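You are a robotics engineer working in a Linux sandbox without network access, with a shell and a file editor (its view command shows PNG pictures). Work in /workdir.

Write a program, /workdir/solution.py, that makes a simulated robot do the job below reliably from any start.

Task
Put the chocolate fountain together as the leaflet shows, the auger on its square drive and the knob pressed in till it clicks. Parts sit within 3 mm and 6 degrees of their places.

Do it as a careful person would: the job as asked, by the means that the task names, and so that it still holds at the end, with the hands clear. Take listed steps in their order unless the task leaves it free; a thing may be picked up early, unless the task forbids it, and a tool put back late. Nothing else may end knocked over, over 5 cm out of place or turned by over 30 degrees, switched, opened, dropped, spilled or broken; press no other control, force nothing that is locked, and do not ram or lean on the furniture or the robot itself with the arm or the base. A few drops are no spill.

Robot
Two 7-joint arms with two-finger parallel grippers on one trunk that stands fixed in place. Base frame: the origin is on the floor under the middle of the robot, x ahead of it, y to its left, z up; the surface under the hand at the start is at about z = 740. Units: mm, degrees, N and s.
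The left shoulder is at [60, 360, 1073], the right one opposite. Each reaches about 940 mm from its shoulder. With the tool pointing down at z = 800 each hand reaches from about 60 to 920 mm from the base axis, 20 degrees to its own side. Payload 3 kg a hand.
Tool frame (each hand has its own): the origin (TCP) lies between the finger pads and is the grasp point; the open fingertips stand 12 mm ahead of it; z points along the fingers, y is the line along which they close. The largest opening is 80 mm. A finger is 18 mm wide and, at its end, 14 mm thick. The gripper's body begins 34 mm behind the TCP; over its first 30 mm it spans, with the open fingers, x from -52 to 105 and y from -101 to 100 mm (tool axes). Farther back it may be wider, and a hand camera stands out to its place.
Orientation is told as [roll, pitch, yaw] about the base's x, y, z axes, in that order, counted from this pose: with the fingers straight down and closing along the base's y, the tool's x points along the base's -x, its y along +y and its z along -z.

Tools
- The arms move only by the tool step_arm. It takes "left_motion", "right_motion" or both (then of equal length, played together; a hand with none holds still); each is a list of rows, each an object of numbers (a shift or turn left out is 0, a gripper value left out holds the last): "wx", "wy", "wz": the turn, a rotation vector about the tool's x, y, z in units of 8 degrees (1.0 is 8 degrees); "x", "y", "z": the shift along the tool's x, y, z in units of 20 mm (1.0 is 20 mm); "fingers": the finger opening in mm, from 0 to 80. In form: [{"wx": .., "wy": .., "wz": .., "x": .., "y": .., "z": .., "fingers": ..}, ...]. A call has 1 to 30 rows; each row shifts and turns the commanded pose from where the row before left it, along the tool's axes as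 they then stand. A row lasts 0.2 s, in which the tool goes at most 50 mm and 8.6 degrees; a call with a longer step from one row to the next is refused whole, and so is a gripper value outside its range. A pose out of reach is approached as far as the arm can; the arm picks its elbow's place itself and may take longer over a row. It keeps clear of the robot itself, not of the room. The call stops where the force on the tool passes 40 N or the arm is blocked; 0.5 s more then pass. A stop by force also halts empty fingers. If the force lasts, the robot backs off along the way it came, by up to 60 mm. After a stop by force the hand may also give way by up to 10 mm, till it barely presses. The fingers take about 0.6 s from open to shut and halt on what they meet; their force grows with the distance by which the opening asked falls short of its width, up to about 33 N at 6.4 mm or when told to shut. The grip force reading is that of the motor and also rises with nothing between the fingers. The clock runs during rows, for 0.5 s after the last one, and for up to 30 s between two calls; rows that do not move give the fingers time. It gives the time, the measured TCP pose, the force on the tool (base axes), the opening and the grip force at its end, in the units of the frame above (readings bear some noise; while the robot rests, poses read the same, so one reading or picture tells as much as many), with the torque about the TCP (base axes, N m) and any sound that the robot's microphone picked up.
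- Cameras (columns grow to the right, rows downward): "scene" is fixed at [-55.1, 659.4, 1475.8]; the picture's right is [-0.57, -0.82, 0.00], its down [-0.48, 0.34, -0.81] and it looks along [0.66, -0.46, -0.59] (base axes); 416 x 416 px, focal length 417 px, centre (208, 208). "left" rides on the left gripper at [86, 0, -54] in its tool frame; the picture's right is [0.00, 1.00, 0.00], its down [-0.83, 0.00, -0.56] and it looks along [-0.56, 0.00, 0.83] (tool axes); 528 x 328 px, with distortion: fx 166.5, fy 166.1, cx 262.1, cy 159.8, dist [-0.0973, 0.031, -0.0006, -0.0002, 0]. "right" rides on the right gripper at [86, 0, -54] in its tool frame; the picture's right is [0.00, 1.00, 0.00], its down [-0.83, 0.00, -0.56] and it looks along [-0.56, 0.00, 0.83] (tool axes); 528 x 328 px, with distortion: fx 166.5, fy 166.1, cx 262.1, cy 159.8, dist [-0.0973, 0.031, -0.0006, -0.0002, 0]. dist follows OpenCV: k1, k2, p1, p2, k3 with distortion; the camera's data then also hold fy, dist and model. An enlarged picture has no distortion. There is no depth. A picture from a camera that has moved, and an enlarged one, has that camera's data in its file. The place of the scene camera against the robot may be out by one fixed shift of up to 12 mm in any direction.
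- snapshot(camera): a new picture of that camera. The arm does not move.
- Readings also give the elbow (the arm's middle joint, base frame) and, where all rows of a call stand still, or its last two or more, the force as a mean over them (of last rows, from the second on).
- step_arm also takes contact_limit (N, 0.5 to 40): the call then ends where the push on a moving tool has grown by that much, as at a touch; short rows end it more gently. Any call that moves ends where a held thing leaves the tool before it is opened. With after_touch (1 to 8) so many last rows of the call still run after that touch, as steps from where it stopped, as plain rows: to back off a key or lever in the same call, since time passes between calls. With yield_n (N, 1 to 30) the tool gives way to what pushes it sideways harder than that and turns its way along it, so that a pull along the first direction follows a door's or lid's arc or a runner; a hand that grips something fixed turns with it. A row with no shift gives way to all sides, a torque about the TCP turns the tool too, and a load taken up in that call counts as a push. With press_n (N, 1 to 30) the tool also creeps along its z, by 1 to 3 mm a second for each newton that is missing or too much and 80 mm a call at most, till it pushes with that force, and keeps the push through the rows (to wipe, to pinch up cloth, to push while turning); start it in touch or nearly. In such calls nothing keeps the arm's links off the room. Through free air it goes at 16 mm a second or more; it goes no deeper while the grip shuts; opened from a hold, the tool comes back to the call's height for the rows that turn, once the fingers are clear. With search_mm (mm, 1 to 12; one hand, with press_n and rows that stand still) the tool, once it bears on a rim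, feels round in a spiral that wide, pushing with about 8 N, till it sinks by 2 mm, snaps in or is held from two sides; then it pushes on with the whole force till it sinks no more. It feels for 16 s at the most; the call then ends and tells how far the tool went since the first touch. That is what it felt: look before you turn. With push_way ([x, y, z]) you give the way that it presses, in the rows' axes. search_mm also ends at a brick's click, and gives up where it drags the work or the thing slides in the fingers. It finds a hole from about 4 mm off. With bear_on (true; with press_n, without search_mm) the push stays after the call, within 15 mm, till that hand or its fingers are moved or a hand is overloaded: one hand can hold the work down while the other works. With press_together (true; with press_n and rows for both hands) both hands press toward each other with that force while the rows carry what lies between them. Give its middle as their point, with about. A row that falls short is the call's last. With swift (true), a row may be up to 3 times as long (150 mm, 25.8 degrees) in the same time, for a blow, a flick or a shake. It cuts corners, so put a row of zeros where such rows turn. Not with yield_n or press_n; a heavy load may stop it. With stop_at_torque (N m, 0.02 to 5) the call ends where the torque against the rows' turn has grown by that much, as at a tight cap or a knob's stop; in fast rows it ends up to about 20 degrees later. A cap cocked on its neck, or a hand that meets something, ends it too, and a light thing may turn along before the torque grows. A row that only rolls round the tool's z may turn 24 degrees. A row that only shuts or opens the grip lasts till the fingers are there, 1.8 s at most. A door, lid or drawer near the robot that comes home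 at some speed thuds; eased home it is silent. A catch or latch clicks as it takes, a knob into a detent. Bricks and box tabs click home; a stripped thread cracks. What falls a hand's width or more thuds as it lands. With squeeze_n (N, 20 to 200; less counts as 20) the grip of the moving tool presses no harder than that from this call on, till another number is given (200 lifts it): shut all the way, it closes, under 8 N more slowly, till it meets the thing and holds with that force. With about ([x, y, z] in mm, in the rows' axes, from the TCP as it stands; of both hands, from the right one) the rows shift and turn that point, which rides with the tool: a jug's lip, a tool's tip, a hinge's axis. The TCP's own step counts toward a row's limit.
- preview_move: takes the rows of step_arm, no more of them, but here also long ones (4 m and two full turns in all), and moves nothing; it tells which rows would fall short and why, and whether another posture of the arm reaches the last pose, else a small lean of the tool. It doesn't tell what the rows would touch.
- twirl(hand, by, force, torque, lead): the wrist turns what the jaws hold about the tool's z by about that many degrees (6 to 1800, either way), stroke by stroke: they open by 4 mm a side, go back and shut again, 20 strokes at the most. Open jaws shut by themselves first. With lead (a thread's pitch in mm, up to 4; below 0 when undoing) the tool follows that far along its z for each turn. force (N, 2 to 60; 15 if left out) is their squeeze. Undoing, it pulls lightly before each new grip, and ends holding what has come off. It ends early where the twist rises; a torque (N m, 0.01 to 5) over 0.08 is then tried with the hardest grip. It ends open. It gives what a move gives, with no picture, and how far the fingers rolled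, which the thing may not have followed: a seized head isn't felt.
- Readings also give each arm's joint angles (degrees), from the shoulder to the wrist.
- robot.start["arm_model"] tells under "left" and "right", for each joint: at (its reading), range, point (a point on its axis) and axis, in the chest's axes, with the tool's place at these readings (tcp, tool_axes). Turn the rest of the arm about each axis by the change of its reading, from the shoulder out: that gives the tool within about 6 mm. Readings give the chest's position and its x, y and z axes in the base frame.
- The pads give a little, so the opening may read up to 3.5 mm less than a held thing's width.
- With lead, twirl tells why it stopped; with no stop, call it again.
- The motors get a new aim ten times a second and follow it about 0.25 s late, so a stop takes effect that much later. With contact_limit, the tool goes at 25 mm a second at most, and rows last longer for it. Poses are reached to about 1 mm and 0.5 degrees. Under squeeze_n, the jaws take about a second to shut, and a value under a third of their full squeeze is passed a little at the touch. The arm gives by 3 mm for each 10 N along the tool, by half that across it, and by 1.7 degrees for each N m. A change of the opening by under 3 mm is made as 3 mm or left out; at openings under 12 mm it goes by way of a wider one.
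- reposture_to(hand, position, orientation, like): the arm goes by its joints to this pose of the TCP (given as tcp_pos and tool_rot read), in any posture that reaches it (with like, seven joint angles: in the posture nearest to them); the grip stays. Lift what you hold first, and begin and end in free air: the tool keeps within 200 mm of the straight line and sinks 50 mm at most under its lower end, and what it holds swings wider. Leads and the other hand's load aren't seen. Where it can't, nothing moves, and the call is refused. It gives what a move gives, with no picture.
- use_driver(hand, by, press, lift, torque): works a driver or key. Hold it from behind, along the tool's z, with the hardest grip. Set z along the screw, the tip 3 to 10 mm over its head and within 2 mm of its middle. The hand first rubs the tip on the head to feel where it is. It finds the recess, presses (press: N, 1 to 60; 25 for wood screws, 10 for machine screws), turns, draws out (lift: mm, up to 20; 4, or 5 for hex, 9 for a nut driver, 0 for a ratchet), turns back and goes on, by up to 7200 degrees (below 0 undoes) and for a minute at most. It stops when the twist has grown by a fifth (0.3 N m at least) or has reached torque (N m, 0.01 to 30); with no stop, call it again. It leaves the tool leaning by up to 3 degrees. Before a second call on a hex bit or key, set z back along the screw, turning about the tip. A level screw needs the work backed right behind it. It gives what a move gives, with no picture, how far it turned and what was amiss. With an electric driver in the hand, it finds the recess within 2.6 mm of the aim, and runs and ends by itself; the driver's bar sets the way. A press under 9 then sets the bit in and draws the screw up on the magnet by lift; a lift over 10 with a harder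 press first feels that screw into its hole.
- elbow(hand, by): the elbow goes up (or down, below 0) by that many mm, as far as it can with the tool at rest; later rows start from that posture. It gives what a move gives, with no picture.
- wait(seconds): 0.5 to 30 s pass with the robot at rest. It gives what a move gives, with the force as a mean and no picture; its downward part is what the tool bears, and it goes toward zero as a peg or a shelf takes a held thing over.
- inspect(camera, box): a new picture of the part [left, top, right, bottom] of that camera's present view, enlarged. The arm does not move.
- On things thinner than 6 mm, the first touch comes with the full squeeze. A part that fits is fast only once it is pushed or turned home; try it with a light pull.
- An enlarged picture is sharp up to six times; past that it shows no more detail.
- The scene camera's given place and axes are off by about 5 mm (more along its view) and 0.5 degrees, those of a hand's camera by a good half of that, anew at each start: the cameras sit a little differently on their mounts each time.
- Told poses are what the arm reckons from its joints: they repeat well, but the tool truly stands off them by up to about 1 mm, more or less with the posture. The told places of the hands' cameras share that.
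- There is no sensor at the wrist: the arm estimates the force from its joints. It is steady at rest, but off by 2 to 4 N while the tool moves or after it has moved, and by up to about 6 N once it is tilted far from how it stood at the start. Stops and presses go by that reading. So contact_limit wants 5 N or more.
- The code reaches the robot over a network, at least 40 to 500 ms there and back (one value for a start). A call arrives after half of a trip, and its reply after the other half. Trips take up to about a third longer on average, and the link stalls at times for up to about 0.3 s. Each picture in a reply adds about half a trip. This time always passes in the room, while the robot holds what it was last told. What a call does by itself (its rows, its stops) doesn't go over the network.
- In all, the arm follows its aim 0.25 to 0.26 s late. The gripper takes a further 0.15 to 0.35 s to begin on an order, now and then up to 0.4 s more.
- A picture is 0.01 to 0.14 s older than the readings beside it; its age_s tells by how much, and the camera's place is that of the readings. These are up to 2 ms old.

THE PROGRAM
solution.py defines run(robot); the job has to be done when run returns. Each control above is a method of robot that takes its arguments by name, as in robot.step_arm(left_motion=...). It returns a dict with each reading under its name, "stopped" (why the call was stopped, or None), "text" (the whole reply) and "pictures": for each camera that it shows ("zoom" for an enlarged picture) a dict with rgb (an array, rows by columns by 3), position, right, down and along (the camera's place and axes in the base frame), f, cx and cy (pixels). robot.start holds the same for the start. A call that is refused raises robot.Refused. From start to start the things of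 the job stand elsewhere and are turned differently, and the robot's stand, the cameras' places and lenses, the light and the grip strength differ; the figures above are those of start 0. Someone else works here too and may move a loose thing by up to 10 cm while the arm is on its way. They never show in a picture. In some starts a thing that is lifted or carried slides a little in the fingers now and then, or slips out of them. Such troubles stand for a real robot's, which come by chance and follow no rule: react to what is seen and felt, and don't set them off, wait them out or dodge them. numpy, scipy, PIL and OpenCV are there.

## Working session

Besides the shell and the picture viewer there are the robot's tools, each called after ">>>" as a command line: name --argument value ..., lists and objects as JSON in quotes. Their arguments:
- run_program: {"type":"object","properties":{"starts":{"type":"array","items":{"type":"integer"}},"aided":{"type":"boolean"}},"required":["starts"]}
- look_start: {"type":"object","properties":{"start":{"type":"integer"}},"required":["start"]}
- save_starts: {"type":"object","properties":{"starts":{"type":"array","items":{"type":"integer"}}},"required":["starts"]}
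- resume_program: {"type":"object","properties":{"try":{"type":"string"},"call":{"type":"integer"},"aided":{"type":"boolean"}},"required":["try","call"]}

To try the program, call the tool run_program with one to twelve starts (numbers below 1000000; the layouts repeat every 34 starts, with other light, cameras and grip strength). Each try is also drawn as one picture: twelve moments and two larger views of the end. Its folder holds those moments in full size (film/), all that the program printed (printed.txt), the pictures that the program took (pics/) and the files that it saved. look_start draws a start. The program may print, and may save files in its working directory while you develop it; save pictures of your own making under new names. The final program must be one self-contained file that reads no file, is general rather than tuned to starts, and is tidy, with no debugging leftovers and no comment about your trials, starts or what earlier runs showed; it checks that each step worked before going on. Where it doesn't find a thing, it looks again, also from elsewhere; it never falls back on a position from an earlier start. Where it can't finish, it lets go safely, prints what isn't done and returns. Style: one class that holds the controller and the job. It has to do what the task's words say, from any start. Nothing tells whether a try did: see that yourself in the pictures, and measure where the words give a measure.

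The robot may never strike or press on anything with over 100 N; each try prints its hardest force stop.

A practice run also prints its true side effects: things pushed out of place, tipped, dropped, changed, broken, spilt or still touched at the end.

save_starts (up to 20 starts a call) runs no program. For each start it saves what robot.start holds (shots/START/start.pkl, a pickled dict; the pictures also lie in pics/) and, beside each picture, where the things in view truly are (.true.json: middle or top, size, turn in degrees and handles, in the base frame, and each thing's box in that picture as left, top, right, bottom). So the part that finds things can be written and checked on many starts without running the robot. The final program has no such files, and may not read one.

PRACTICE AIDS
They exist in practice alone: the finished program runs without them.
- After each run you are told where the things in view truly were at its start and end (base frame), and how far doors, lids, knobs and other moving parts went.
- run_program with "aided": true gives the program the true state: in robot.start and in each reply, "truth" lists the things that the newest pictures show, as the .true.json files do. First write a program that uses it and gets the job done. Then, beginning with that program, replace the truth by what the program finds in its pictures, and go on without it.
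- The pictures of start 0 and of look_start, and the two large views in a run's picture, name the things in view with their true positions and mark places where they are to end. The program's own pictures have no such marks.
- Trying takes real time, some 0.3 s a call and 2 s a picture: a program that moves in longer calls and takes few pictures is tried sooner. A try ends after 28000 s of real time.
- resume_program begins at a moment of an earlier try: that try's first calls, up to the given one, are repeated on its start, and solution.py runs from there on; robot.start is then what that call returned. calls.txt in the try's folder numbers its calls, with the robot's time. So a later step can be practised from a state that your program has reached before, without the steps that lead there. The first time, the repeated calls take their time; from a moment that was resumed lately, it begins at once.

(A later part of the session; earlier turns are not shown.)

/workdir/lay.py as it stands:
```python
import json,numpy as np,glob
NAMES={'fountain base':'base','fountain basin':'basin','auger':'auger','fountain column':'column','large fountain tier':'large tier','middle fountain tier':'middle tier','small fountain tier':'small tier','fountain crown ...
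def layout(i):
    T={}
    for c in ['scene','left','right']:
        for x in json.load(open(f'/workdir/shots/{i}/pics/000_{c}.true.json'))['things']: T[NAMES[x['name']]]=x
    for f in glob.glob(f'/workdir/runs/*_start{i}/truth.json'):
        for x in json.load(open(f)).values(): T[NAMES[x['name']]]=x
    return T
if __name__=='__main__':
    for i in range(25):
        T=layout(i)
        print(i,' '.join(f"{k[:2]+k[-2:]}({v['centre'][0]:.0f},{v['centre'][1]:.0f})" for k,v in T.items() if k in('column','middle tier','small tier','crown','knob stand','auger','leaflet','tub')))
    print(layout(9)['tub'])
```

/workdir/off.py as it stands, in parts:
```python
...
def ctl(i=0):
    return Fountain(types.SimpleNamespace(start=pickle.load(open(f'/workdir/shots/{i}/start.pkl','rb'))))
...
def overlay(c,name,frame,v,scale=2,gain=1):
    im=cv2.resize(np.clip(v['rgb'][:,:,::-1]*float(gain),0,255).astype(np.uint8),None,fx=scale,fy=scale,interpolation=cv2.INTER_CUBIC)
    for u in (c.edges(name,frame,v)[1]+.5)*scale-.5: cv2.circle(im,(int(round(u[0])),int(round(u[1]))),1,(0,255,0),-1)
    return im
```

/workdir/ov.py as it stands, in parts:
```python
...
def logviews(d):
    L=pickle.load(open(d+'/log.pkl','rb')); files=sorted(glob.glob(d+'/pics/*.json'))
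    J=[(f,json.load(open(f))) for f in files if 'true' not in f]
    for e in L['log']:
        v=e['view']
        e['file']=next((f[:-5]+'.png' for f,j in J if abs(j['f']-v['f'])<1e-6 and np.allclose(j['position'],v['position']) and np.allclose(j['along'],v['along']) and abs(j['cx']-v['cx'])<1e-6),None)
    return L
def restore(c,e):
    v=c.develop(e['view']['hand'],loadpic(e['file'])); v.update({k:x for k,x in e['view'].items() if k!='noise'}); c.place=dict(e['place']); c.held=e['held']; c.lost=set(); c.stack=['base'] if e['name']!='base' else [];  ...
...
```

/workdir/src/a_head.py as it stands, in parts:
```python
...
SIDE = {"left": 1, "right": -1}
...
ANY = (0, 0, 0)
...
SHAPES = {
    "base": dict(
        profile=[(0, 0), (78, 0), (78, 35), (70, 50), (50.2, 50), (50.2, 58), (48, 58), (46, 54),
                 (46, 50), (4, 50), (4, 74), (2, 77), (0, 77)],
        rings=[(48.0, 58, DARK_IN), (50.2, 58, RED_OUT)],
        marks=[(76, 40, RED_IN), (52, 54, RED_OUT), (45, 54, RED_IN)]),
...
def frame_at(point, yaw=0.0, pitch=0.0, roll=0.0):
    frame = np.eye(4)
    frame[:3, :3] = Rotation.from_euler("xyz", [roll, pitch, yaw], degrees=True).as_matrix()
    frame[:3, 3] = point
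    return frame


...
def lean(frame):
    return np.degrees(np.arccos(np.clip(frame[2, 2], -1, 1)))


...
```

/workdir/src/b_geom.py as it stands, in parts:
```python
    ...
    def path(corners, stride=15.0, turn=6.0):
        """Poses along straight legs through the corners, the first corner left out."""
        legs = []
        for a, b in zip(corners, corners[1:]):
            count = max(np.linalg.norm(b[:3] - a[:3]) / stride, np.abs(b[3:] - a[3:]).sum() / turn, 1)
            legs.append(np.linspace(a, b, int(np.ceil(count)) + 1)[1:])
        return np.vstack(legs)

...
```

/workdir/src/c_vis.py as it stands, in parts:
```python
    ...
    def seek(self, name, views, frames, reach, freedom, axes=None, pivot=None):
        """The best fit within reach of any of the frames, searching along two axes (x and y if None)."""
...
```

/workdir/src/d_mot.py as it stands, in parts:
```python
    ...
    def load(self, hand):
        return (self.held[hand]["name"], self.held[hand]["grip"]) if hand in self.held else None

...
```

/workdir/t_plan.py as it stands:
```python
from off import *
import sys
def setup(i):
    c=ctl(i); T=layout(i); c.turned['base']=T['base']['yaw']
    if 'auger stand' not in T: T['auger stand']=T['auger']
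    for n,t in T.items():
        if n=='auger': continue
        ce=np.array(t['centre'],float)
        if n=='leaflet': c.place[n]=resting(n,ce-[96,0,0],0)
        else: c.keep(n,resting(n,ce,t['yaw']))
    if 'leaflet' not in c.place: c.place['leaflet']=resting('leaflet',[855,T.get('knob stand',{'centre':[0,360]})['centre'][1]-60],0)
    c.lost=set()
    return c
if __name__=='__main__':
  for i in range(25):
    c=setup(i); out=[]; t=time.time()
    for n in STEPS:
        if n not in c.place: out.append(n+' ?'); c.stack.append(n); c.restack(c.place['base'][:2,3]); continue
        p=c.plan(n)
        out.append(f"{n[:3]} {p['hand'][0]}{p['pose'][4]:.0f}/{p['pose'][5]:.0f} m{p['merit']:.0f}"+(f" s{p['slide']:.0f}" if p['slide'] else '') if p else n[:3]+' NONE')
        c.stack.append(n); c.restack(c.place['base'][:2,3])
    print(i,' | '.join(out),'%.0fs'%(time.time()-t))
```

```bash
cd /workdir && cat m_all.py ed.py t_var.py sm.sh lg.sh ov.py; ls runs; nproc; free -g
```

```text
def _main(c):
    c.build()
def sub(p,a,b,n=1):
    p='/workdir/src/'+p+'.py' if '.' not in p else p
    s=open(p).read(); assert s.count(a)>=1,(p,a); open(p,'w').write(s.replace(a,b) if n==0 else s.replace(a,b,n))
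def between(p,a,b,new):
    p='/workdir/src/'+p+'.py' if '.' not in p else p
    s=open(p).read(); i=s.index(a); j=s.index(b,i) if b else len(s); open(p,'w').write(s[:i]+new+s[j:])
from t_refit import *
from multiprocessing import Pool
def near(e,lim=14):
    return min(np.linalg.norm(middle_of(e['name'],f)-e['truth']['centre']) for f in e['frames'])<min(lim,1.3*e['reach']+4)
def evaluate(name,variants,pattern='runs/0[1-9][0-9]*',show=2.2,first=16):
    E=[(d,e) for d,e in entries(pattern,[name]) if near(e) and int(d[5:8])>=first and e['freedom'][2]<5 and e['truth'].get('n',e['n'])>=e['n']-1]
    base=dict(SHAPES[name]); c=ctl(0); c.lost=set()
    for label,ch in variants.items():
        SHAPES[name]=dict(base,**ch); R=[]; bad=[]
        for d,e in E:
            v,F,q=refit(c,e); err=middle_of(name,F)-e['truth']['centre']
            kind='H' if any(h['name']==name for h in e['held'].values()) else 'C' if F[2,3]>780 else 'T'
            R.append((kind,q,np.hypot(*err[:2]),err[2],abs(lean(F)-e['truth'].get('tilt',0))))
            if np.linalg.norm(err)>show+1 or q<SHAPES[name].get('enough',.55)+.05: bad.append(f"{d[5:8]}_{d.split('start')[1]}#{e['n']}{kind} q{q:.2f} e{np.linalg.norm(err):.1f}")
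        s=''
        for k in 'THC':
            A=np.array([r[1:] for r in R if r[0]==k])
            if len(A): s+=f" {k}{len(A)}: q{A[:,0].mean():.2f}/{A[:,0].min():.2f} xy{A[:,1].mean():.2f}/{A[:,1].max():.1f} z{A[:,2].mean():.2f}/{abs(A[:,2]).max():.1f} l{A[:,3].max():.1f}"
        print(name,label,s,'|',', '.join(bad[:6]),flush=True)
    SHAPES[name]=base
if __name__=='__main__':
    B=SHAPES['basin']['rings']; C=SHAPES['crown']['rings']
    evaluate('basin',{'old':{},'+85':dict(rings=B+[(85.2,34,ANY)]),'+85+27.8':dict(rings=B+[(85.2,34,ANY),(27.8,26,ANY)]),
       '+85+27.8+84':dict(rings=B+[(85.2,34,ANY),(27.8,26,ANY),(84,30,ANY)]),'+85+27.8+88low':dict(rings=B+[(85.2,34,ANY),(27.8,26,ANY),(88.2,28,ANY)]),
       '85+27.8-7':dict(rings=[B[0],B[1],B[3],(85.2,34,ANY),(27.8,26,ANY)])})
    evaluate('crown',{'old':{},'+25/19':dict(rings=C+[(25,19,ANY)]),'+25/19+28/19':dict(rings=C+[(25,19,ANY),(28.1,19,ANY)]),
       '+wall':dict(rings=C+[(25,19,ANY),(28.1,19,ANY)],walls=[(28.1,19,27,ANY),(20,0,12,ANY)])})
#!/bin/bash
# sm.sh NNN : short summary of each try of a run
for d in /workdir/runs/$1_start*; do echo "== $(basename $d) $(tail -1 $d/printed.txt)"; grep -E '^(!!|MOVED|PLAN)|search_mm|heard|Error' $d/log.txt | sed -E 's/^PLAN ([a-z]{3})[a-z ]*(left|right) \[ *([-0-9.]+) +([-0-9.]+) +[-0-9.]+ +([-0-9.]+) +([-0-9.]+) +([-0-9.]+) *\] merit ([-0-9]+) gap ([-0-9]+).*/\1:\2 p\6 g\9;/; s/left/L/; s/right/R/' | cut -c1-150 | awk '/;$/{printf "%s ",$0; next}{print ""; print $0}' | grep -v '^$'; done
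#!/bin/bash
# lg.sh run [from-pattern] : log from pattern on
awk -v p="${2:-PLAN}" '$0~p{f=1} f' /workdir/runs/$1/log.txt | grep -vE '^(  File|    [a-z~ ^]|Traceback|>> park)' | cut -c1-200
# usage: ov.py rundir cols scale n1 n2 ... (call numbers) | name=xxx
from off import *
import sys
def logviews(d):
    L=pickle.load(open(d+'/log.pkl','rb')); files=sorted(glob.glob(d+'/pics/*.json'))
    J=[(f,json.load(open(f))) for f in files if 'true' not in f]
    for e in L['log']:
        v=e['view']
        e['file']=next((f[:-5]+'.png' for f,j in J if abs(j['f']-v['f'])<1e-6 and np.allclose(j['position'],v['position']) and np.allclose(j['along'],v['along']) and abs(j['cx']-v['cx'])<1e-6),None)
    return L
def restore(c,e):
    v=c.develop(e['view']['hand'],loadpic(e['file'])); v.update({k:x for k,x in e['view'].items() if k!='noise'}); c.place=dict(e['place']); c.held=e['held']; c.lost=set(); c.stack=['base'] if e['name']!='base' else []; return v
if __name__=='__main__':
    d=sys.argv[1]; cols=int(sys.argv[2]); sc=float(sys.argv[3]); sel=sys.argv[4:]
    c=ctl(0); ims=[]
    for e in logviews(d)['log']:
        if str(e['n']) in sel or e['name'] in sel:
            v=restore(c,e); o=overlay(c,e['name'],e['F'],v,sc,max(1,90/v['rgb'].mean()))[::-1,::-1].copy()
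            cv2.putText(o,f"#{e['n']} {e['name']} q{e['q']:.2f}",(3,14),0,.5,(0,255,255)); ims.append(cv2.resize(o,(int(528*sc),int(328*sc))))
    while len(ims)%cols: ims.append(ims[0]*0)
    cv2.imwrite('/tmp/m.png',np.vstack([np.hstack(ims[i:i+cols]) for i in range(0,len(ims),cols)]))
002_start1
005_start0
006_start0
007_start0
008_start0
009_start1
009_start10
009_start11
009_start12
009_start2
009_start3
009_start4
009_start5
009_start6
009_start7
009_start8
009_start9
010_start0
010_start2
011_start0
012_start0
012_start5
013_start0
013_start5
014_start5
015_start5
016_start0
016_start1
016_start2
016_start3
016_start4
016_start6
017_start0
017_start1
017_start12
017_start2
017_start3
017_start6
018_start4
019_start16
019_start6
2
               total        used        free      shared  buff/cache   available
Mem:               3           0           3           0           0           3
Swap:              0           0           0
```

```bash
cd /workdir && cat mock.py; ls shots | head -50; cat layouts.txt | head -30
```

```text
# logic-only mock of robot + world (perfect vision), for offline flow tests
from t_plan import *
import traceback
class Refused(Exception): pass
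class Mock:
    Refused=Refused
    def __init__(s,i,seed=None,verbose=False):
        s.w=setup(i); s.w.lost=set(); s.W=s.w.place; s.rng=np.random.default_rng(seed); s.verbose=verbose
        if 'knob stand' not in s.W: s.W['knob stand']=resting('knob stand',middle_of('knob',s.W['knob'])+[-10,110,0],0)
        for n,p in (('column',[800,-330]),('middle tier',[860,-200]),('small tier',[640,-460]),('crown',[640,480]),('large tier',[470,-250])):
            if n not in s.W: s.W[n]=resting(n,p,0)
        s.start=s.w.robot.start; s.r=dict(s.start); s.held={}; s.n=0; s.worst=(99,''); s.click=False; s.rows=0
        s.move_at=s.rng.choice(list(STEPS)+['base']) if seed is not None else None
        s.slip=s.rng.choice(list(STEPS)) if seed is not None else None
        s.events=[]
    def tool(s,h): return tool_frame(np.r_[s.r[h+'_tcp_pos'],s.r[h+'_tool_rot']])
    def on_axis(s,F): return np.linalg.norm((F-s.W['base'])[:2,3])<6
    def support(s,n,F):
        if s.on_axis(F): return TABLE+STEPS[n]['seat']
        if n=='auger': return TABLE+22
        return TABLE+11 if n=='knob' else TABLE
    def release(s,h):
        n,g=s.held.pop(h); F=s.tool(h)@g
        if s.on_axis(F): s.W[n]=frame_at([*s.W['base'][:2,3],s.support(n,F)],heading(F[:3,0])); s.w.stack.append(n)
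        elif n=='auger': s.W[n]=shifted(s.W['auger stand'],22*UP)
        else: s.W[n]=resting(n,middle_of(n,F),heading(-F[:3,2]) if n=='knob' else 0)
    def disturb(s,h):
        n=s.move_at; n=GROUND.get(n,n)
        if n is None or n not in s.W or n in s.w.stack[1:] or not s.c.calibrated>=set(SIDE): return
        if np.linalg.norm(s.tool(h)[:3,3]-s.W[n][:3,3])<230:
            for _ in range(200):
                d=np.r_[s.rng.uniform(-70,70,2),0]; P=Fountain.skin(n,shifted(s.W[n],d)); mine=s.w.stack if n=='base' else [n,'auger'] if n=='auger stand' and 'auger' not in s.w.stack else [n]
                if np.linalg.norm(d)>40 and all(s.w.distance(o,f,P,'hull').min()>15 for o,f in s.W.items() if o not in mine):
                    for o in mine:
                        if o in s.W: s.W[o]=shifted(s.W[o],d)
                    s.events.append(f'moved {n}'); break
            s.move_at=None
    def step_arm(s,contact_limit=None,**k):
        h='left' if 'left_motion' in k else 'right'; rows=k[h+'_motion']; s.n+=1; s.rows+=len(rows); assert 0<len(rows)<=30
        stopped=None; text=''; s.r=dict(s.r); poses=[]
        for row in rows:
            d=np.array([row.get(a,0) for a in 'xyz'])*20; w=np.array([row.get('w'+a,0) for a in 'xyz'])*8
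            assert np.linalg.norm(d)<=50 and np.linalg.norm(w)<=8.6,(d,w)
            D=np.eye(4); D[:3,3]=d; D[:3,:3]=Rotation.from_rotvec(w,degrees=True).as_matrix(); T=s.tool(h)@D
            if h in s.held:
                n,g=s.held[h]; F=T@g; z=middle_of(n,F)[2] if n=='knob' and not s.on_axis(F) else F[2,3]; low=s.support(n,F)-z
                if low>0.01 and contact_limit: T=shifted(T,low*UP); stopped='touch'
                if n==s.slip and -low>30 and not s.on_axis(F): s.slip=None; s.release(h); s.events.append('slip '+n); s.r[h+'_grip_width']=3; stopped='the held thing left the tool'
            elif 'knob' in s.w.stack and s.r[h+'_grip_width']<5 and s.on_axis(T@frame_at([0,0,12])) is not None and T[2,3]<1008 and not s.click: s.click=True; text='heard: snap'
            s.r[h+'_tcp_pos']=T[:3,3]; s.r[h+'_tool_rot']=Rotation.from_matrix((T@DOWN)[:3,:3]).as_euler('xyz',degrees=True)
            p=np.r_[T[:3,3],s.r[h+'_tool_rot']]; p[5]=s.c.yaw[h]+wrap(p[5]-s.c.yaw[h]); poses.append(p)
            if 'fingers' in row:
                f=row['fingers']; assert 0<=f<=80
                if h in s.held and f>s.r[h+'_grip_width']: s.release(h)
                elif f==0:
                    for n in STEPS:
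                        if n in s.W and n not in s.w.stack:
                            q=local(T,Fountain.skin(n,s.W[n])); q=q[(abs(q[:,0])<12)&(abs(q[:,2]-3)<12)&(abs(q[:,1])<s.r[h+'_grip_width']/2)]
                            if len(q)>1: s.held[h]=(n,np.linalg.inv(T)@s.W.pop(n)); f=STEPS[n]['width']-1; break
                s.r[h+'_grip_width']=f
            if stopped: break
        if not contact_limit and len(rows)>4:
            o=OTHER[h]; g=s.w.room(h,poses,s.r[h+'_grip_width'],s.held.get(h),floor=10,far=s.c.pose(o)); 
            if g.min()<s.worst[0] and np.ptp(np.array(poses)[:,:2],axis=0).max()>20: s.worst=(round(float(g.min()),1),s.n)
        s.disturb(h)
        s.r.update(stopped=stopped,text=text)
        if s.verbose: print(s.n,h[0],len(rows),poses[-1].round(),round(s.r[h+'_grip_width']),stopped or '')
        return s.r
class Sim(Fountain):
    def true(s,name):
        m=s.robot
        if name=='drive': return m.W['base']
        for h,(n,g) in m.held.items():
            if n==name: return m.tool(h)@g
        return m.W.get(name)
    def wide_view(s,hand): return s.lens_at(hand,s.pose(hand))
    def spot_leaflet(s,view): s.place['leaflet']=s.robot.W['leaflet']; s.leaflet_match=1
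    def sweep(s,name,view):
        F=s.true(name)
        return [(1,np.r_[middle_of(name,F)[:2],TABLE])] if F is not None and abs(F[2,3]-TABLE-s.level(name))<15 else []
    def darkness(s,*a): return 1
    def close_view(s,hand,points,margin): return dict(s.wide_view(hand),told=s.wide_view(hand)['frame'])
    def seek(s,name,views,frames,reach,freedom,**k):
        F=s.true(name)
        if F is None or min(np.linalg.norm(middle_of(name,F)-middle_of(name,f)) for f in frames)>1.5*reach+3: return frames[0],0
        old=s.place,s.lost; s.place,s.lost=dict(s.robot.W),set(); n=len(s.edges(name,F,views[0])[0]); s.place,s.lost=old
        if name not in('auger','knob','drive','auger stand','knob stand'):
            F=F@frame_at([0,0,0],heading((np.linalg.inv(F)@frames[0])[:3,0]))
        return F,min(1,n/40)
def go(a,verbose=False):
    import io,contextlib
    i,seed=a; m=Mock(i,seed,verbose); c=Sim(m); m.c=c; t=time.time(); o=io.StringIO()
    with contextlib.redirect_stdout(sys.stdout if verbose else o):
        try: c.build()
        except Exception: print(traceback.format_exc()[-400:])
    out=[l.replace('Trouble: ','') for l in o.getvalue().splitlines() if 'put together' not in l]
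    return f"{i}/{seed} {'OK ' if len(m.w.stack)==9 and m.click else 'FAIL'} calls {m.n} rows {m.rows} gap {m.worst} {time.time()-t:.0f}s {m.events or ''} {'; '.join(dict.fromkeys(out))[:420]}"
if __name__=='__main__':
    from multiprocessing import Pool
    if sys.argv[1]=='v': print(go((int(sys.argv[2]),int(sys.argv[3]) if len(sys.argv)>3 else None),True))
    else:
        for r in Pool(2).imap(go,eval(sys.argv[1])): print(r,flush=True)
0
1
10
11
12
13
14
15
16
17
18
19
2
20
21
22
23
24
3
4
5
6
7
8
9
0 [481.3, 261.9, 1045.4] [608.0, -146.9, 1024.7] [-0.1, 0.0, 1072.9] [ -55.1  659.4 1475.8]
     fountain base [611.0, 76.0, 778.0] [156.0, 156.0, 77.0] -92.0 0 [740.0, 817.0]
     fountain basin [594.0, 356.0, 757.0] [176.0, 176.0, 34.0] 166.0 0 [740.0, 774.0]
     auger [789.0, 203.0, 837.0] [20.0, 20.0, 150.0] -83.0 0 [762.0, 912.0]
     fountain column [779.0, -116.0, 824.0] [51.0, 51.0, 168.0] -67.0 0 [740.0, 908.0]
     large fountain tier [477.0, -110.0, 756.0] [136.0, 136.0, 32.0] 92.0 0 [740.0, 772.0]
     middle fountain tier [765.0, -271.0, 756.0] [112.0, 112.0, 32.0] -149.0 0 [740.0, 772.0]
     small fountain tier [562.0, -349.0, 756.0] [88.0, 88.0, 32.0] 20.0 0 [740.0, 772.0]
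     fountain crown [791.0, -1.0, 753.0] [56.0, 56.0, 27.0] 52.0 0 [740.0, 767.0]
     crown knob [748.0, 486.0, 751.0] [22.0, 22.0, 39.0] -163.0 90 [740.0, 762.0]
     auger stand [789.0, 203.0, 761.0] [80.0, 80.0, 42.0] -83.0 0 [740.0, 782.0]
     knob stand [765.0, 395.0, 750.0] [60.0, 60.0, 20.0] -90.0 0 [740.0, 760.0]
1 [589.2, 145.6, 1044.0] [581.0, -284.0, 1000.2] [-0.0, -0.1, 1073.1] [ 219.7 1132.9 1296.7]
     fountain base [651.0, -120.0, 778.0] [156.0, 156.0, 77.0] -92.0 0 [740.0, 817.0]
     fountain basin [467.0, 127.0, 757.0] [176.0, 176.0, 34.0] -21.0 0 [740.0, 774.0]
     auger [750.0, 35.0, 837.0] [20.0, 20.0, 150.0] -77.0 0 [762.0, 912.0]
     fountain column [803.0, -180.0, 824.0] [51.0, 51.0, 168.0] -80.0 0 [740.0, 908.0]
     large fountain tier [455.0, -237.0, 756.0] [136.0, 136.0, 32.0] 63.0 0 [740.0, 772.0]
     middle fountain tier [925.0, -291.0, 756.0] [112.0, 112.0, 32.0] -123.0 0 [740.0, 772.0]
     small fountain tier [682.0, -442.0, 756.0] [88.0, 88.0, 32.0] 105.0 0 [740.0, 772.0]
     fountain crown [655.0, 163.0, 753.0] [56.0, 56.0, 27.0] -15.0 0 [740.0, 767.0]
     crown knob [782.0, 340.0, 751.0] [22.0, 22.0, 39.0] -126.0 90 [740.0, 762.0]
     auger stand [750.0, 35.0, 761.0] [80.0, 80.0, 42.0] -77.0 0 [740.0, 782.0]
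     knob stand [727.0, 299.0, 750.0] [60.0, 60.0, 20.0] -103.0 0 [740.0, 760.0]
     leaflet [949.0, 183.0, 873.0] [420.0, 193.0, 265.0] -89.0 0 [740.0, 1005.0]
2 [476.5, 229.5, 1007.1] [526.4, -184.1, 1099.4] [-0.1, 0.1, 1073.1] [  63.2 1108.2 2132.5]
     fountain base [534.0, 6.0, 778.0] [156.0, 156.0, 77.0] 90.0 0 [740.0, 817.0]
     fountain basin [602.0, 213.0, 757.0] [176.0, 176.0, 34.0] -80.0 0 [740.0, 774.0]
     auger [761.0, 181.0, 837.0] [20.0, 20.0, 150.0] -93.0 0 [762.0, 912.0]
     fountain column [872.0, -72.0, 824.0] [51.0, 51.0, 168.0] -10.0 0 [740.0, 908.0]
```

```bash
cd /workdir && cat t_refit.py off.py; head -40 t_plan.py; ./sm.sh 019; ./sm.sh 017; ./sm.sh 018
```

```text
# refit logged measurements of given names with the present source; print error to truth
from ov import *
import sys
def entries(pattern,names):
    for d in sorted(glob.glob(pattern)):
        if not os.path.exists(d+'/log.pkl'): continue
        for e in logviews(d)['log']:
            if e['name'] in names and e['truth'] and e['file']: yield d,e
def refit(c,e):
    v=restore(c,e); F,q=c.seek(e['name'],[v],e['frames'],e['reach'],e['freedom'],**e['k']); return v,F,q
if __name__=='__main__':
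    c=ctl(0)
    E=[(d,e) for d,e in entries('runs/016*',['large tier','middle tier','small tier']) if np.linalg.norm(middle_of(e['name'],e['frames'][len(e['frames'])//2])-e['truth']['centre'])<14]
    res={}
    for var in ('old','walls','walls+foot','walls+foot+rim','walls+rim'):
        for n,(b,r) in {'large tier':(23,68),'middle tier':(20,56),'small tier':(17,44)}.items():
            s=tier_shape(b,r); col=b+3.5; s['rings']=[(b,32,DARK_IN),(col,32,ANY)]; s['walls']=[]
            if 'walls' in var: s['walls']=[(col,19,32,ANY)]
            if 'foot' in var: s['rings'].append((col,19,ANY))
            if 'rim' in var: s['rings'].append((r,0.5,ANY))
            SHAPES[n]=s
        for d,e in E:
            v,F,q=refit(c,e); err=middle_of(e['name'],F)-e['truth']['centre']
            res.setdefault((d[-6:],e['n'],e['name'][:3],'H' if e['held'] else ('C' if F[2,3]>800 else 'T'),round(Rotation.from_matrix((v['tool']@DOWN)[:3,:3]).as_euler('xyz',degrees=True)[1])),[]).append(f"q{q:.2f} {np.hypot(*err[:2]):4.1f} {err[2]:4.1f} l{lean(F):3.1f}")
    for k,v in res.items(): print(*k,'|',' | '.join(v))
import numpy as np,cv2,json,glob,pickle,types,time,os
np.set_printoptions(suppress=True,linewidth=170,precision=2)
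src=''.join(open(f).read() for f in sorted(glob.glob('/workdir/src/*.py')))
exec(compile(src,'src','exec'))
from lay import layout
def loadpic(f):
    p=json.load(open(f[:-4]+'.json')); p={k:(np.array(v,float) if isinstance(v,list) else v) for k,v in p.items()}
    p['rgb']=cv2.imread(f)[:,:,::-1].copy(); return p
def ctl(i=0):
    return Fountain(types.SimpleNamespace(start=pickle.load(open(f'/workdir/shots/{i}/start.pkl','rb'))))
def mkview(c,f,hand,opening=80):
    v=c.develop(hand,loadpic(f)); v['tool']=v['told']@np.linalg.inv(c.mount[hand]); v['opening']=opening; return v
def overlay(c,name,frame,v,scale=2,gain=1):
    im=cv2.resize(np.clip(v['rgb'][:,:,::-1]*float(gain),0,255).astype(np.uint8),None,fx=scale,fy=scale,interpolation=cv2.INTER_CUBIC)
    for u in (c.edges(name,frame,v)[1]+.5)*scale-.5: cv2.circle(im,(int(round(u[0])),int(round(u[1]))),1,(0,255,0),-1)
    return im
from off import *
import sys
def setup(i):
    c=ctl(i); T=layout(i); c.turned['base']=T['base']['yaw']
    if 'auger stand' not in T: T['auger stand']=T['auger']
    for n,t in T.items():
        if n=='auger': continue
        ce=np.array(t['centre'],float)
        if n=='leaflet': c.place[n]=resting(n,ce-[96,0,0],0)
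        else: c.keep(n,resting(n,ce,t['yaw']))
    if 'leaflet' not in c.place: c.place['leaflet']=resting('leaflet',[855,T.get('knob stand',{'centre':[0,360]})['centre'][1]-60],0)
    c.lost=set()
    return c
if __name__=='__main__':
  for i in range(25):
    c=setup(i); out=[]; t=time.time()
    for n in STEPS:
        if n not in c.place: out.append(n+' ?'); c.stack.append(n); c.restack(c.place['base'][:2,3]); continue
        p=c.plan(n)
        out.append(f"{n[:3]} {p['hand'][0]}{p['pose'][4]:.0f}/{p['pose'][5]:.0f} m{p['merit']:.0f}"+(f" s{p['slide']:.0f}" if p['slide'] else '') if p else n[:3]+' NONE')
        c.stack.append(n); c.restack(c.place['base'][:2,3])
    print(i,' | '.join(out),'%.0fs'%(time.time()-t))
== 019_start16 clock 687 calls 350 cpu 123 stack 9 click True
bas:L p10. g38; 
MOVED basin [530.0, 391.0, 757.0] -> [530.0, 391.0, 797.0] last seen at call 62 now 63
aug:L p0. g42; 
MOVED auger [764.0, 307.0, 837.0] -> [764.0, 307.0, 877.0] last seen at call 86 now 87
col:L p0. g42; 
MOVED column [727.0, 97.0, 824.0] -> [727.0, 97.0, 864.0] last seen at call 106 now 107
lar:L p0. g40; 
MOVED large tier [527.0, -64.0, 756.0] -> [527.0, -64.0, 796.0] last seen at call 132 now 133
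mid:R p-33. g19; 
MOVED middle tier [870.0, -78.0, 756.0] -> [870.0, -79.0, 795.0] last seen at call 155 now 156
sma:L p0. g41; 
MOVED small tier [447.0, -264.0, 756.0] -> [446.0, -264.0, 796.0] last seen at call 177 now 178
cro:R p42. g5; 
MOVED crown [839.0, 60.0, 754.0] -> [840.0, 60.0, 794.0] last seen at call 199 now 200
!! put can't make out the crown in the fingers
!! put can't make out the crown in the fingers
cro:L p15. g25; 
!! fit can't get a steady view of the knob
kno:L p-12. g17; 
MOVED knob [711.0, 172.0, 751.0] -> [710.0, 172.0, 791.0] last seen at call 299 now 300
kno:L p45. g16; 
   #345 t678 l n2 [ 560.5  142.4 1008.2] [  0.1   0.  -74.3] F [-1.2 -2.1 11.6] w 0.0   heard: snap
== 019_start6 clock 110 calls 89 cpu 9 stack 2 click False
bas:R p0. g37; 
MOVED basin [584.0, 173.0, 757.0] -> [583.0, 172.0, 796.0] last seen at call 67 now 68
   #77 t100 r n2 [696.2 -56.4 819. ] [-0.1  0.3 32.7] F [ 0.2  2.9 -1.7] w 57.7 {'press_n': 8, 'search_mm': 4, 'push_way': [-0.015707317311820675, -0.
!! check the basin doesn't sit home
!! check the basin doesn't sit home
!! check the basin doesn't sit home
!! check the basin doesn't sit home
!! check the basin doesn't sit home
!! check the basin doesn't sit home
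!! check the basin doesn't sit home
== 017_start0 clock 2 calls 2 cpu 1 stack 1 click False
KeyError: 'base'
== 017_start1 clock 2 calls 2 cpu 1 stack 1 click False
KeyError: 'base'
== 017_start12 clock 2 calls 2 cpu 1 stack 1 click False
KeyError: 'base'
== 017_start2 clock 2 calls 2 cpu 1 stack 1 click False
KeyError: 'base'
== 017_start3 clock 2 calls 2 cpu 1 stack 1 click False
KeyError: 'base'
== 017_start6 clock 2 calls 2 cpu 1 stack 1 click False
KeyError: 'base'
== 018_start4 clock 16 calls 9 cpu 0 stack 1 click False
    raise RuntimeError(f"no free way for the {hand} arm")
RuntimeError: no free way for the R arm
```

View /workdir/start0/pics/000_scene.png

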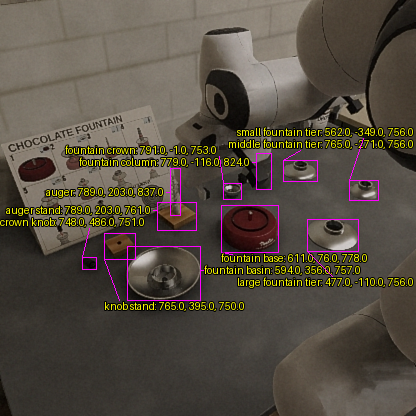

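```bash
cd /workdir && grep -E 'seek|>>|!!' runs/019_start6/log.txt | cut -c1-190 | head -60; python3 - <<'E'
from off import *
for d in sorted(glob.glob('runs/01[6-9]*')):
    try: L=pickle.load(open(d+'/log.pkl','rb'))
    except: continue
    if L['state']['calibrated']: print(d,[np.r_[L['state']['trim'][h][:3,3],Rotation.from_matrix(L['state']['trim'][h][:3,:3]).as_rotvec(degrees=True)] for h in SIDE])
E
```

```text
>> survey
  #2 seek leaflet r q0.30 [ 820.  -151.8  744.7] lean 0.0 yaw 2.0 d [-25.  -12.    4.7] truth d[-184.  -371.8 -128.3] yaw -90.0 tilt 0 0.0s
  #3 seek base r q0.89 [697.6 -57.  737.9] lean 0.0 yaw 0.0 d [-0.4  0.8 -2.1] truth d[ 3.6  2.  -1.6] yaw -89.0 tilt 0 0.0s
  #4 seek auger stand r q0.97 [851.9  16.9 735. ] lean 0.0 yaw 79.9 d [ 7.9  4.7 -5. ] truth d[  7.9   2.9 -15. ] yaw -100.0 tilt 0 0.2s
  #5 seek crown r q0.37 [ 837.3 -258.7  739.1] lean 0.0 yaw 0.0 d [ 1.3  1.1 -0.9] truth d[   9.3 -462.7   -0.4] yaw 43.0 tilt 0 0.0s
  #6 seek crown r q0.26 [ 509.2 -127.4  739. ] lean 0.0 yaw 0.0 d [15.2 -9.6 -1. ] truth d[-318.8 -331.4   -0.5] yaw 43.0 tilt 0 0.0s
  #7 seek large tier r q0.80 [ 507.7 -127.5  736.5] lean 0.0 yaw -0.0 d [-0.3  0.3 -3.5] truth d[ 3.7  1.5 -3.5] yaw 103.0 tilt 0 0.0s
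  #8 seek middle tier r q0.28 [ 828.7 -258.5  739.1] lean 0.0 yaw 0.0 d [-3.3 -0.7 -0.9] truth d[-44.3  79.5  -0.9] yaw 21.0 tilt 0 0.0s
  #9 seek middle tier r q0.36 [ 612.1 -375.5  739.3] lean 0.0 yaw -0.0 d [ 4.1 -9.7 -0.7] truth d[-260.9  -37.5   -0.7] yaw 21.0 tilt 0 0.0s
  #10 seek small tier r q0.91 [ 608.9 -375.3  737.8] lean 0.0 yaw 0.0 d [ 0.9 -1.5 -2.2] truth d[ 3.9 -0.3 -2.2] yaw -131.0 tilt 0 0.0s
  #11 seek column r q0.78 [ 731.  -212.2  737.7] lean 0.0 yaw 0.0 d [ 3.  -0.4 -2.3] truth d[ 4.   0.8 -2.3] yaw 3.0 tilt 0 0.0s
  #12 seek knob r q0.00 [ 898.7 -313.3  751. ] lean 90.0 yaw 135.0 d [12.2 12.5  0. ] truth d[  94.5 -669.1    0. ] yaw -170.0 tilt 90 0.1s
  #13 seek knob r q0.39 [602.6 141.7 750.2] lean 90.0 yaw -118.7 d [22.1 -2.5 -0.8] truth d[-206.  -183.2   -0.8] yaw -170.0 tilt 90 0.3s
  #14 seek knob r q0.80 [1073.4  127.5  751.1] lean 90.0 yaw -158.4 d [ -7.1 -14.7   0.1] truth d[ 273.5 -207.3    0.1] yaw -170.0 tilt 90 0.2s
  #16 seek leaflet l q0.72 [906.8 220.6 739.6] lean 0.0 yaw 0.0 d [61.8 81.5 -0.4] truth d[ -97.2    0.6 -133.4] yaw -90.0 tilt 0 0.1s
  #17 seek basin l q0.94 [585.5 171.8 732. ] lean 0.0 yaw -0.0 d [-0.5  0.7 -8. ] truth d[ 1.5 -1.2 -8. ] yaw 103.0 tilt 0 0.0s
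  #18 seek knob stand l q0.92 [815.6 294.7 735.3] lean 0.0 yaw 0.3 d [ 5.6  1.6 -4.7] truth d[ 0.6 -0.3 -4.7] yaw -90.0 tilt 0 0.3s
  #19 seek crown l q0.90 [828.8 204.6 735.1] lean 0.0 yaw -0.0 d [ 2.8  1.5 -4.9] truth d[ 0.8  0.6 -4.4] yaw 43.0 tilt 0 0.0s
  #20 seek middle tier l q0.11 [952.  -23.9 740.5] lean 0.0 yaw -0.0 d [-12.   -7.    0.5] truth d[ 79.  314.1   0.5] yaw 21.0 tilt 0 0.0s
  #21 seek middle tier l q0.00 [999.3 -40.  740. ] lean 0.0 yaw 0.0 d [ -8.7 -13.1   0. ] truth d[126.3 298.    0. ] yaw 21.0 tilt 0 0.0s
  #22 seek knob l q0.72 [797.5 336.8 748.9] lean 90.0 yaw -171.3 d [11.  -0.3 -2.1] truth d[-1.2 -2.2 -2.1] yaw -170.0 tilt 90 0.3s
  #24 seek leaflet r q0.26 [ 919.3 -138.   738.9] lean 0.0 yaw 0.6 d [ 74.3 261.7  -1.1] truth d[ -84.7 -358.  -134.1] yaw -90.0 tilt 0 0.1s
  #25 seek middle tier r q0.89 [ 877.8 -336.4  739.1] lean 0.0 yaw -0.0 d [ 1.8  1.3 -0.9] truth d[ 4.8  1.6 -0.9] yaw 21.0 tilt 0 0.0s
  #27 seek leaflet l q0.98 [906.7 220.5 741.3] lean 0.0 yaw 0.7 d [  61.7 -180.1    1.3] truth d[ -97.3    0.5 -131.7] yaw -90.0 tilt 0 0.1s
>> calibrate right
>> park left
  #30 seek base r q1.00 [697.2 -59.9 738.6] lean 0.0 yaw 0.0 d [-0.4 -2.9 -1.4] truth d[ 3.2 -0.9 -0.9] yaw -89.0 tilt 0 0.1s
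  #32 seek base r q0.94 [696.5 -58.8 740.4] lean 0.0 yaw -0.0 d [-0.4  0.8  0.4] truth d[2.5 0.2 0.9] yaw -89.0 tilt 0 0.0s
  #34 seek base r q0.85 [694.2 -55.5 740. ] lean 0.0 yaw 0.0 d [-2.   2.8  0. ] truth d[0.2 3.5 0.5] yaw -89.0 tilt 0 0.0s
  #36 seek base r q1.00 [694.  -58.1 739.5] lean 0.0 yaw 0.0 d [ 0.5 -0.  -0.5] truth d[ 0.   0.9 -0. ] yaw -89.0 tilt 0 0.0s
  #38 seek base r q0.83 [693.6 -58.1 740.1] lean 0.0 yaw 0.0 d [-0.1 -0.   0.1] truth d[-0.4  0.9  0.6] yaw -89.0 tilt 0 0.0s
  #40 seek base r q0.99 [693.8 -58.  740.2] lean 0.0 yaw -0.0 d [0.1 0.  0.2] truth d[-0.2  1.   0.7] yaw -89.0 tilt 0 0.0s
  #40 seek auger stand r q0.68 [845.9  14.6 740. ] lean 0.0 yaw 79.9 d [-6.  -2.3 -0. ] truth d[  1.9   0.6 -10. ] yaw -100.0 tilt 0 0.0s
  #40 seek large tier r q0.81 [ 504.  -128.2  740. ] lean 0.0 yaw -0.1 d [-3.7 -0.7 -0. ] truth d[ 0.   0.8 -0. ] yaw 103.0 tilt 0 0.0s
  #40 seek small tier r q0.91 [ 604.7 -375.5  740. ] lean 0.0 yaw 0.1 d [-4.2 -0.2 -0. ] truth d[-0.3 -0.5 -0. ] yaw -131.0 tilt 0 0.0s
  #40 seek column r q0.80 [ 727.  -213.1  740. ] lean 0.0 yaw 0.0 d [-4. -1. -0.] truth d[ 0.  -0.1 -0. ] yaw 3.0 tilt 0 0.0s
  #40 seek middle tier r q0.89 [ 874.  -337.5  740. ] lean 0.0 yaw -0.0 d [-3.8 -1.1 -0. ] truth d[ 1.   0.5 -0. ] yaw 21.0 tilt 0 0.0s
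>> calibrate left
>> park right
  #44 seek base l q1.00 [695.9 -57.5 732.2] lean 0.0 yaw 0.0 d [ 2.2  0.6 -7.8] truth d[ 1.9  1.5 -7.3] yaw -89.0 tilt 0 0.1s
  #46 seek base l q0.85 [693.5 -59.5 740.3] lean 0.0 yaw 0.0 d [-0.4 -0.5  0.3] truth d[-0.5 -0.5  0.8] yaw -89.0 tilt 0 0.0s
  #48 seek base l q0.97 [692.3 -58.8 740. ] lean 0.0 yaw -0.0 d [-0.9  1.   0. ] truth d[-1.7  0.2  0.5] yaw -89.0 tilt 0 0.0s
  #50 seek base l q1.00 [693.2 -59.5 739.7] lean 0.0 yaw 0.0 d [-0.1 -0.7 -0.3] truth d[-0.8 -0.5  0.2] yaw -89.0 tilt 0 0.0s
  #52 seek base l q0.95 [693.6 -58.8 740.1] lean 0.0 yaw 0.0 d [0.4 0.1 0.1] truth d[-0.4  0.2  0.6] yaw -89.0 tilt 0 0.0s
  #54 seek base l q0.99 [693.2 -58.9 740. ] lean 0.0 yaw -0.0 d [-0.1  0.1 -0. ] truth d[-0.8  0.1  0.5] yaw -89.0 tilt 0 0.0s
  #54 seek knob l q0.73 [798.6 340.3 751. ] lean 90.0 yaw -172.4 d [ 1.1  3.5 -0. ] truth d[-0.1  0.9 -0. ] yaw -170.0 tilt 90 0.0s
  #54 seek basin l q0.96 [583.4 172.4 740. ] lean 0.0 yaw -0.0 d [-2.   0.5 -0. ] truth d[-0.6 -0.6 -0. ] yaw 103.0 tilt 0 0.0s
  #54 seek knob stand l q0.93 [814.9 296.  740. ] lean 0.0 yaw 0.2 d [-0.7  1.3 -0. ] truth d[-0.1  1.  -0. ] yaw -90.0 tilt 0 0.0s
  #54 seek crown l q0.92 [828.3 205.5 740. ] lean 0.0 yaw -0.0 d [-0.5  0.9  0. ] truth d[0.3 1.5 0.5] yaw 43.0 tilt 0 0.0s
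  #55 seek drive l q0.78 [693.  -59.1 740. ] lean 0.0 yaw 3.6 d [-0.3 -0.1  0. ]  0.1s
>> fit basin
>> park left
  #59 seek basin r q0.48 [584.  174.4 740. ] lean 0.0 yaw -0.0 d [0.5 2.1 0. ] truth d[-0.   1.4  0. ] yaw 103.0 tilt 0 0.0s
>> find_again right basin
  #61 seek basin r q0.58 [586.  176.2 740. ] lean 0.0 yaw 0.0 d [ 0.   2.2 -0. ] truth d[ 2.   3.2 -0. ] yaw 103.0 tilt 0 0.0s
>> park left
  #63 seek basin r q0.61 [585.5 176.  740. ] lean 0.0 yaw 0.0 d [-0.5 -0.2 -0. ] truth d[ 1.5  3.  -0. ] yaw 103.0 tilt 0 0.0s
>> pick
>> put right
>> park left
runs/016_start0 [array([-1.12, -0.09,  8.23,  0.12,  0.12,  0.1 ]), array([ 0.12,  1.22, -0.38,  0.09, -0.04, -0.03])]
runs/016_start1 [array([-1.94, -0.47, -2.75, -0.21, -0.1 , -0.05]), array([-2.9 ,  1.28, -2.74, -0.21, -0.16, -0.05])]
runs/016_start2 [array([-1.7 ,  1.9 , -0.25, -0.02,  0.02,  0.05]), array([ 0.54,  0.69, -7.04, -0.04, -0.23, -0.14])]
runs/016_start3 [array([-1.44,  0.79,  1.78,  0.15, -0.08, -0.03]), array([-0.88, -3.89, -4.76,  0.01, -0.06, -0.04])]
runs/016_start4 [array([ 0.83, -0.98, -8.57, -0.2 ,  0.07,  0.03]), array([ 0.38, -3.22, -0.17, -0.11,  0.16,  0.09])]
runs/016_start6 [array([ 0.33,  3.1 , -7.53,  0.29,  0.03,  0.02]), array([-1.76, -0.85, -2.74,  0.33,  0.14,  0.14])]
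runs/019_start16 [array([ 2.96, -0.23, -3.76, -0.15, -0.17, -0.16]), array([ 0.14,  1.61, -3.53, -0.11,  0.22,  0.11])]
runs/019_start6 [array([ 0.44,  3.09, -7.71,  0.3 ,  0.01, -0.  ]), array([-1.78, -1.05, -2.8 ,  0.29,  0.13,  0.12])]
```

```bash
cd /workdir && cat > /tmp/a.py <<'E'
import sys; sys.path.insert(0,'/workdir')
from ov import *
c=ctl(0); ims=[]
SHAPES['basin']['rings']=SHAPES['basin']['rings']+[(85.2,34,ANY)]
for e in logviews('runs/019_start6')['log']:
    if e['name']=='basin' and e['n']>50:
        v=restore(c,e); t=e['truth']; F=frame_at(np.array(t['centre'])-[0,0,17])
        G,q=c.seek('basin',[v],[F],3,[3,3,3,1,1,.01])
        print(e['n'],'q',round(e['q'],2),e['F'][:3,3]-F[:3,3],'free',round(q,2),G[:3,3]-F[:3,3],lean(G),'cam',v['frame'][:3,3]-F[:3,3], v['frame'][:3,2], v['f'],t['tilt'],t['n'])
        if len(ims)<4 and e['n'] in (59,63) or e['n'] in (83,): ims.append(cv2.resize(overlay(c,'basin',F,v,2,max(1,90/v['rgb'].mean()))[::-1,::-1].copy(),(1056,656)))
cv2.imwrite('/tmp/m.png',np.vstack(ims[:2]))
E
python3 /tmp/a.py
```

```text
54 q 0.96 [-0.57 -0.64 -0.01] free 0.9 [-0.57 -0.61 -0.42] 0.08123214737052946 cam [-17.54 -33.26 389.11] [ 0.37  0.   -0.93] 450.9 0 54
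59 q 0.48 [-0.05  1.41  0.04] free 0.89 [-0.3   0.9   1.91] 0.17375982227944248 cam [-62.18 -65.08 149.04] [ 0.39  0.39 -0.83] 251.6 0 59
61 q 0.58 [ 2.03  3.21 -0.02] free 0.89 [-0.45  1.04  2.06] 0.15933606911941822 cam [-62.05 -65.28 149.04] [ 0.39  0.39 -0.83] 245.0 0 61
63 q 0.61 [ 1.52  2.97 -0.  ] free 0.53 [1.39 2.72 0.1 ] 0.36341594627443513 cam [-59.17 -61.19 150.63] [ 0.4   0.4  -0.83] 251.5 0 63
69 q 0.84 [0.27 0.99 2.6 ] free 0.44 [0.76 1.4  0.84] 0.17074674795445624 cam [-58.15 -60.28  86.85] [ 0.39  0.39 -0.83] 172.6 0 69
74 q 0.85 [0.49 1.45 2.42] free 0.48 [3.17 3.18 0.95] 0.5629717738337119 cam [-71.61 -41.85  87.27] [ 0.47  0.27 -0.84] 160.7 0 74
81 q 0.59 [ 3.14  2.87 -0.58] free 0.88 [0.52 0.9  1.88] 0.25509676861556685 cam [-69.89 -46.01 130.44] [ 0.47  0.3  -0.83] 233.3 0 81
82 q 0.59 [ 3.13  2.88 -0.52] free 0.87 [0.53 1.   1.87] 0.24141913008578383 cam [-69.89 -45.91 130.44] [ 0.47  0.3  -0.83] 233.3 0 82
83 q 0.59 [ 3.2   2.82 -0.59] free 0.51 [ 3.14  2.63 -0.5 ] 0.17797729861874417 cam [-69.89 -46.01 130.44] [ 0.47  0.3  -0.83] 233.3 0 83
84 q 0.6 [ 3.22  2.9  -0.56] free 0.87 [0.53 1.   1.87] 0.24141913008578383 cam [-69.89 -45.91 130.44] [ 0.47  0.3  -0.83] 233.3 0 84
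85 q 0.59 [ 3.19  2.85 -0.61] free 0.51 [ 3.14  2.63 -0.5 ] 0.17797729861874417 cam [-69.89 -46.01 130.44] [ 0.47  0.3  -0.83] 233.3 0 85
86 q 0.6 [ 3.2   2.96 -0.64] free 0.87 [0.53 1.   1.87] 0.24141913008578383 cam [-69.89 -45.91 130.44] [ 0.47  0.3  -0.83] 233.3 0 86
87 q 0.59 [ 3.16  2.89 -0.52] free 0.88 [0.53 1.01 1.88] 0.23420803909219623 cam [-69.89 -45.91 130.44] [ 0.47  0.3  -0.83] 233.3 0 87
```

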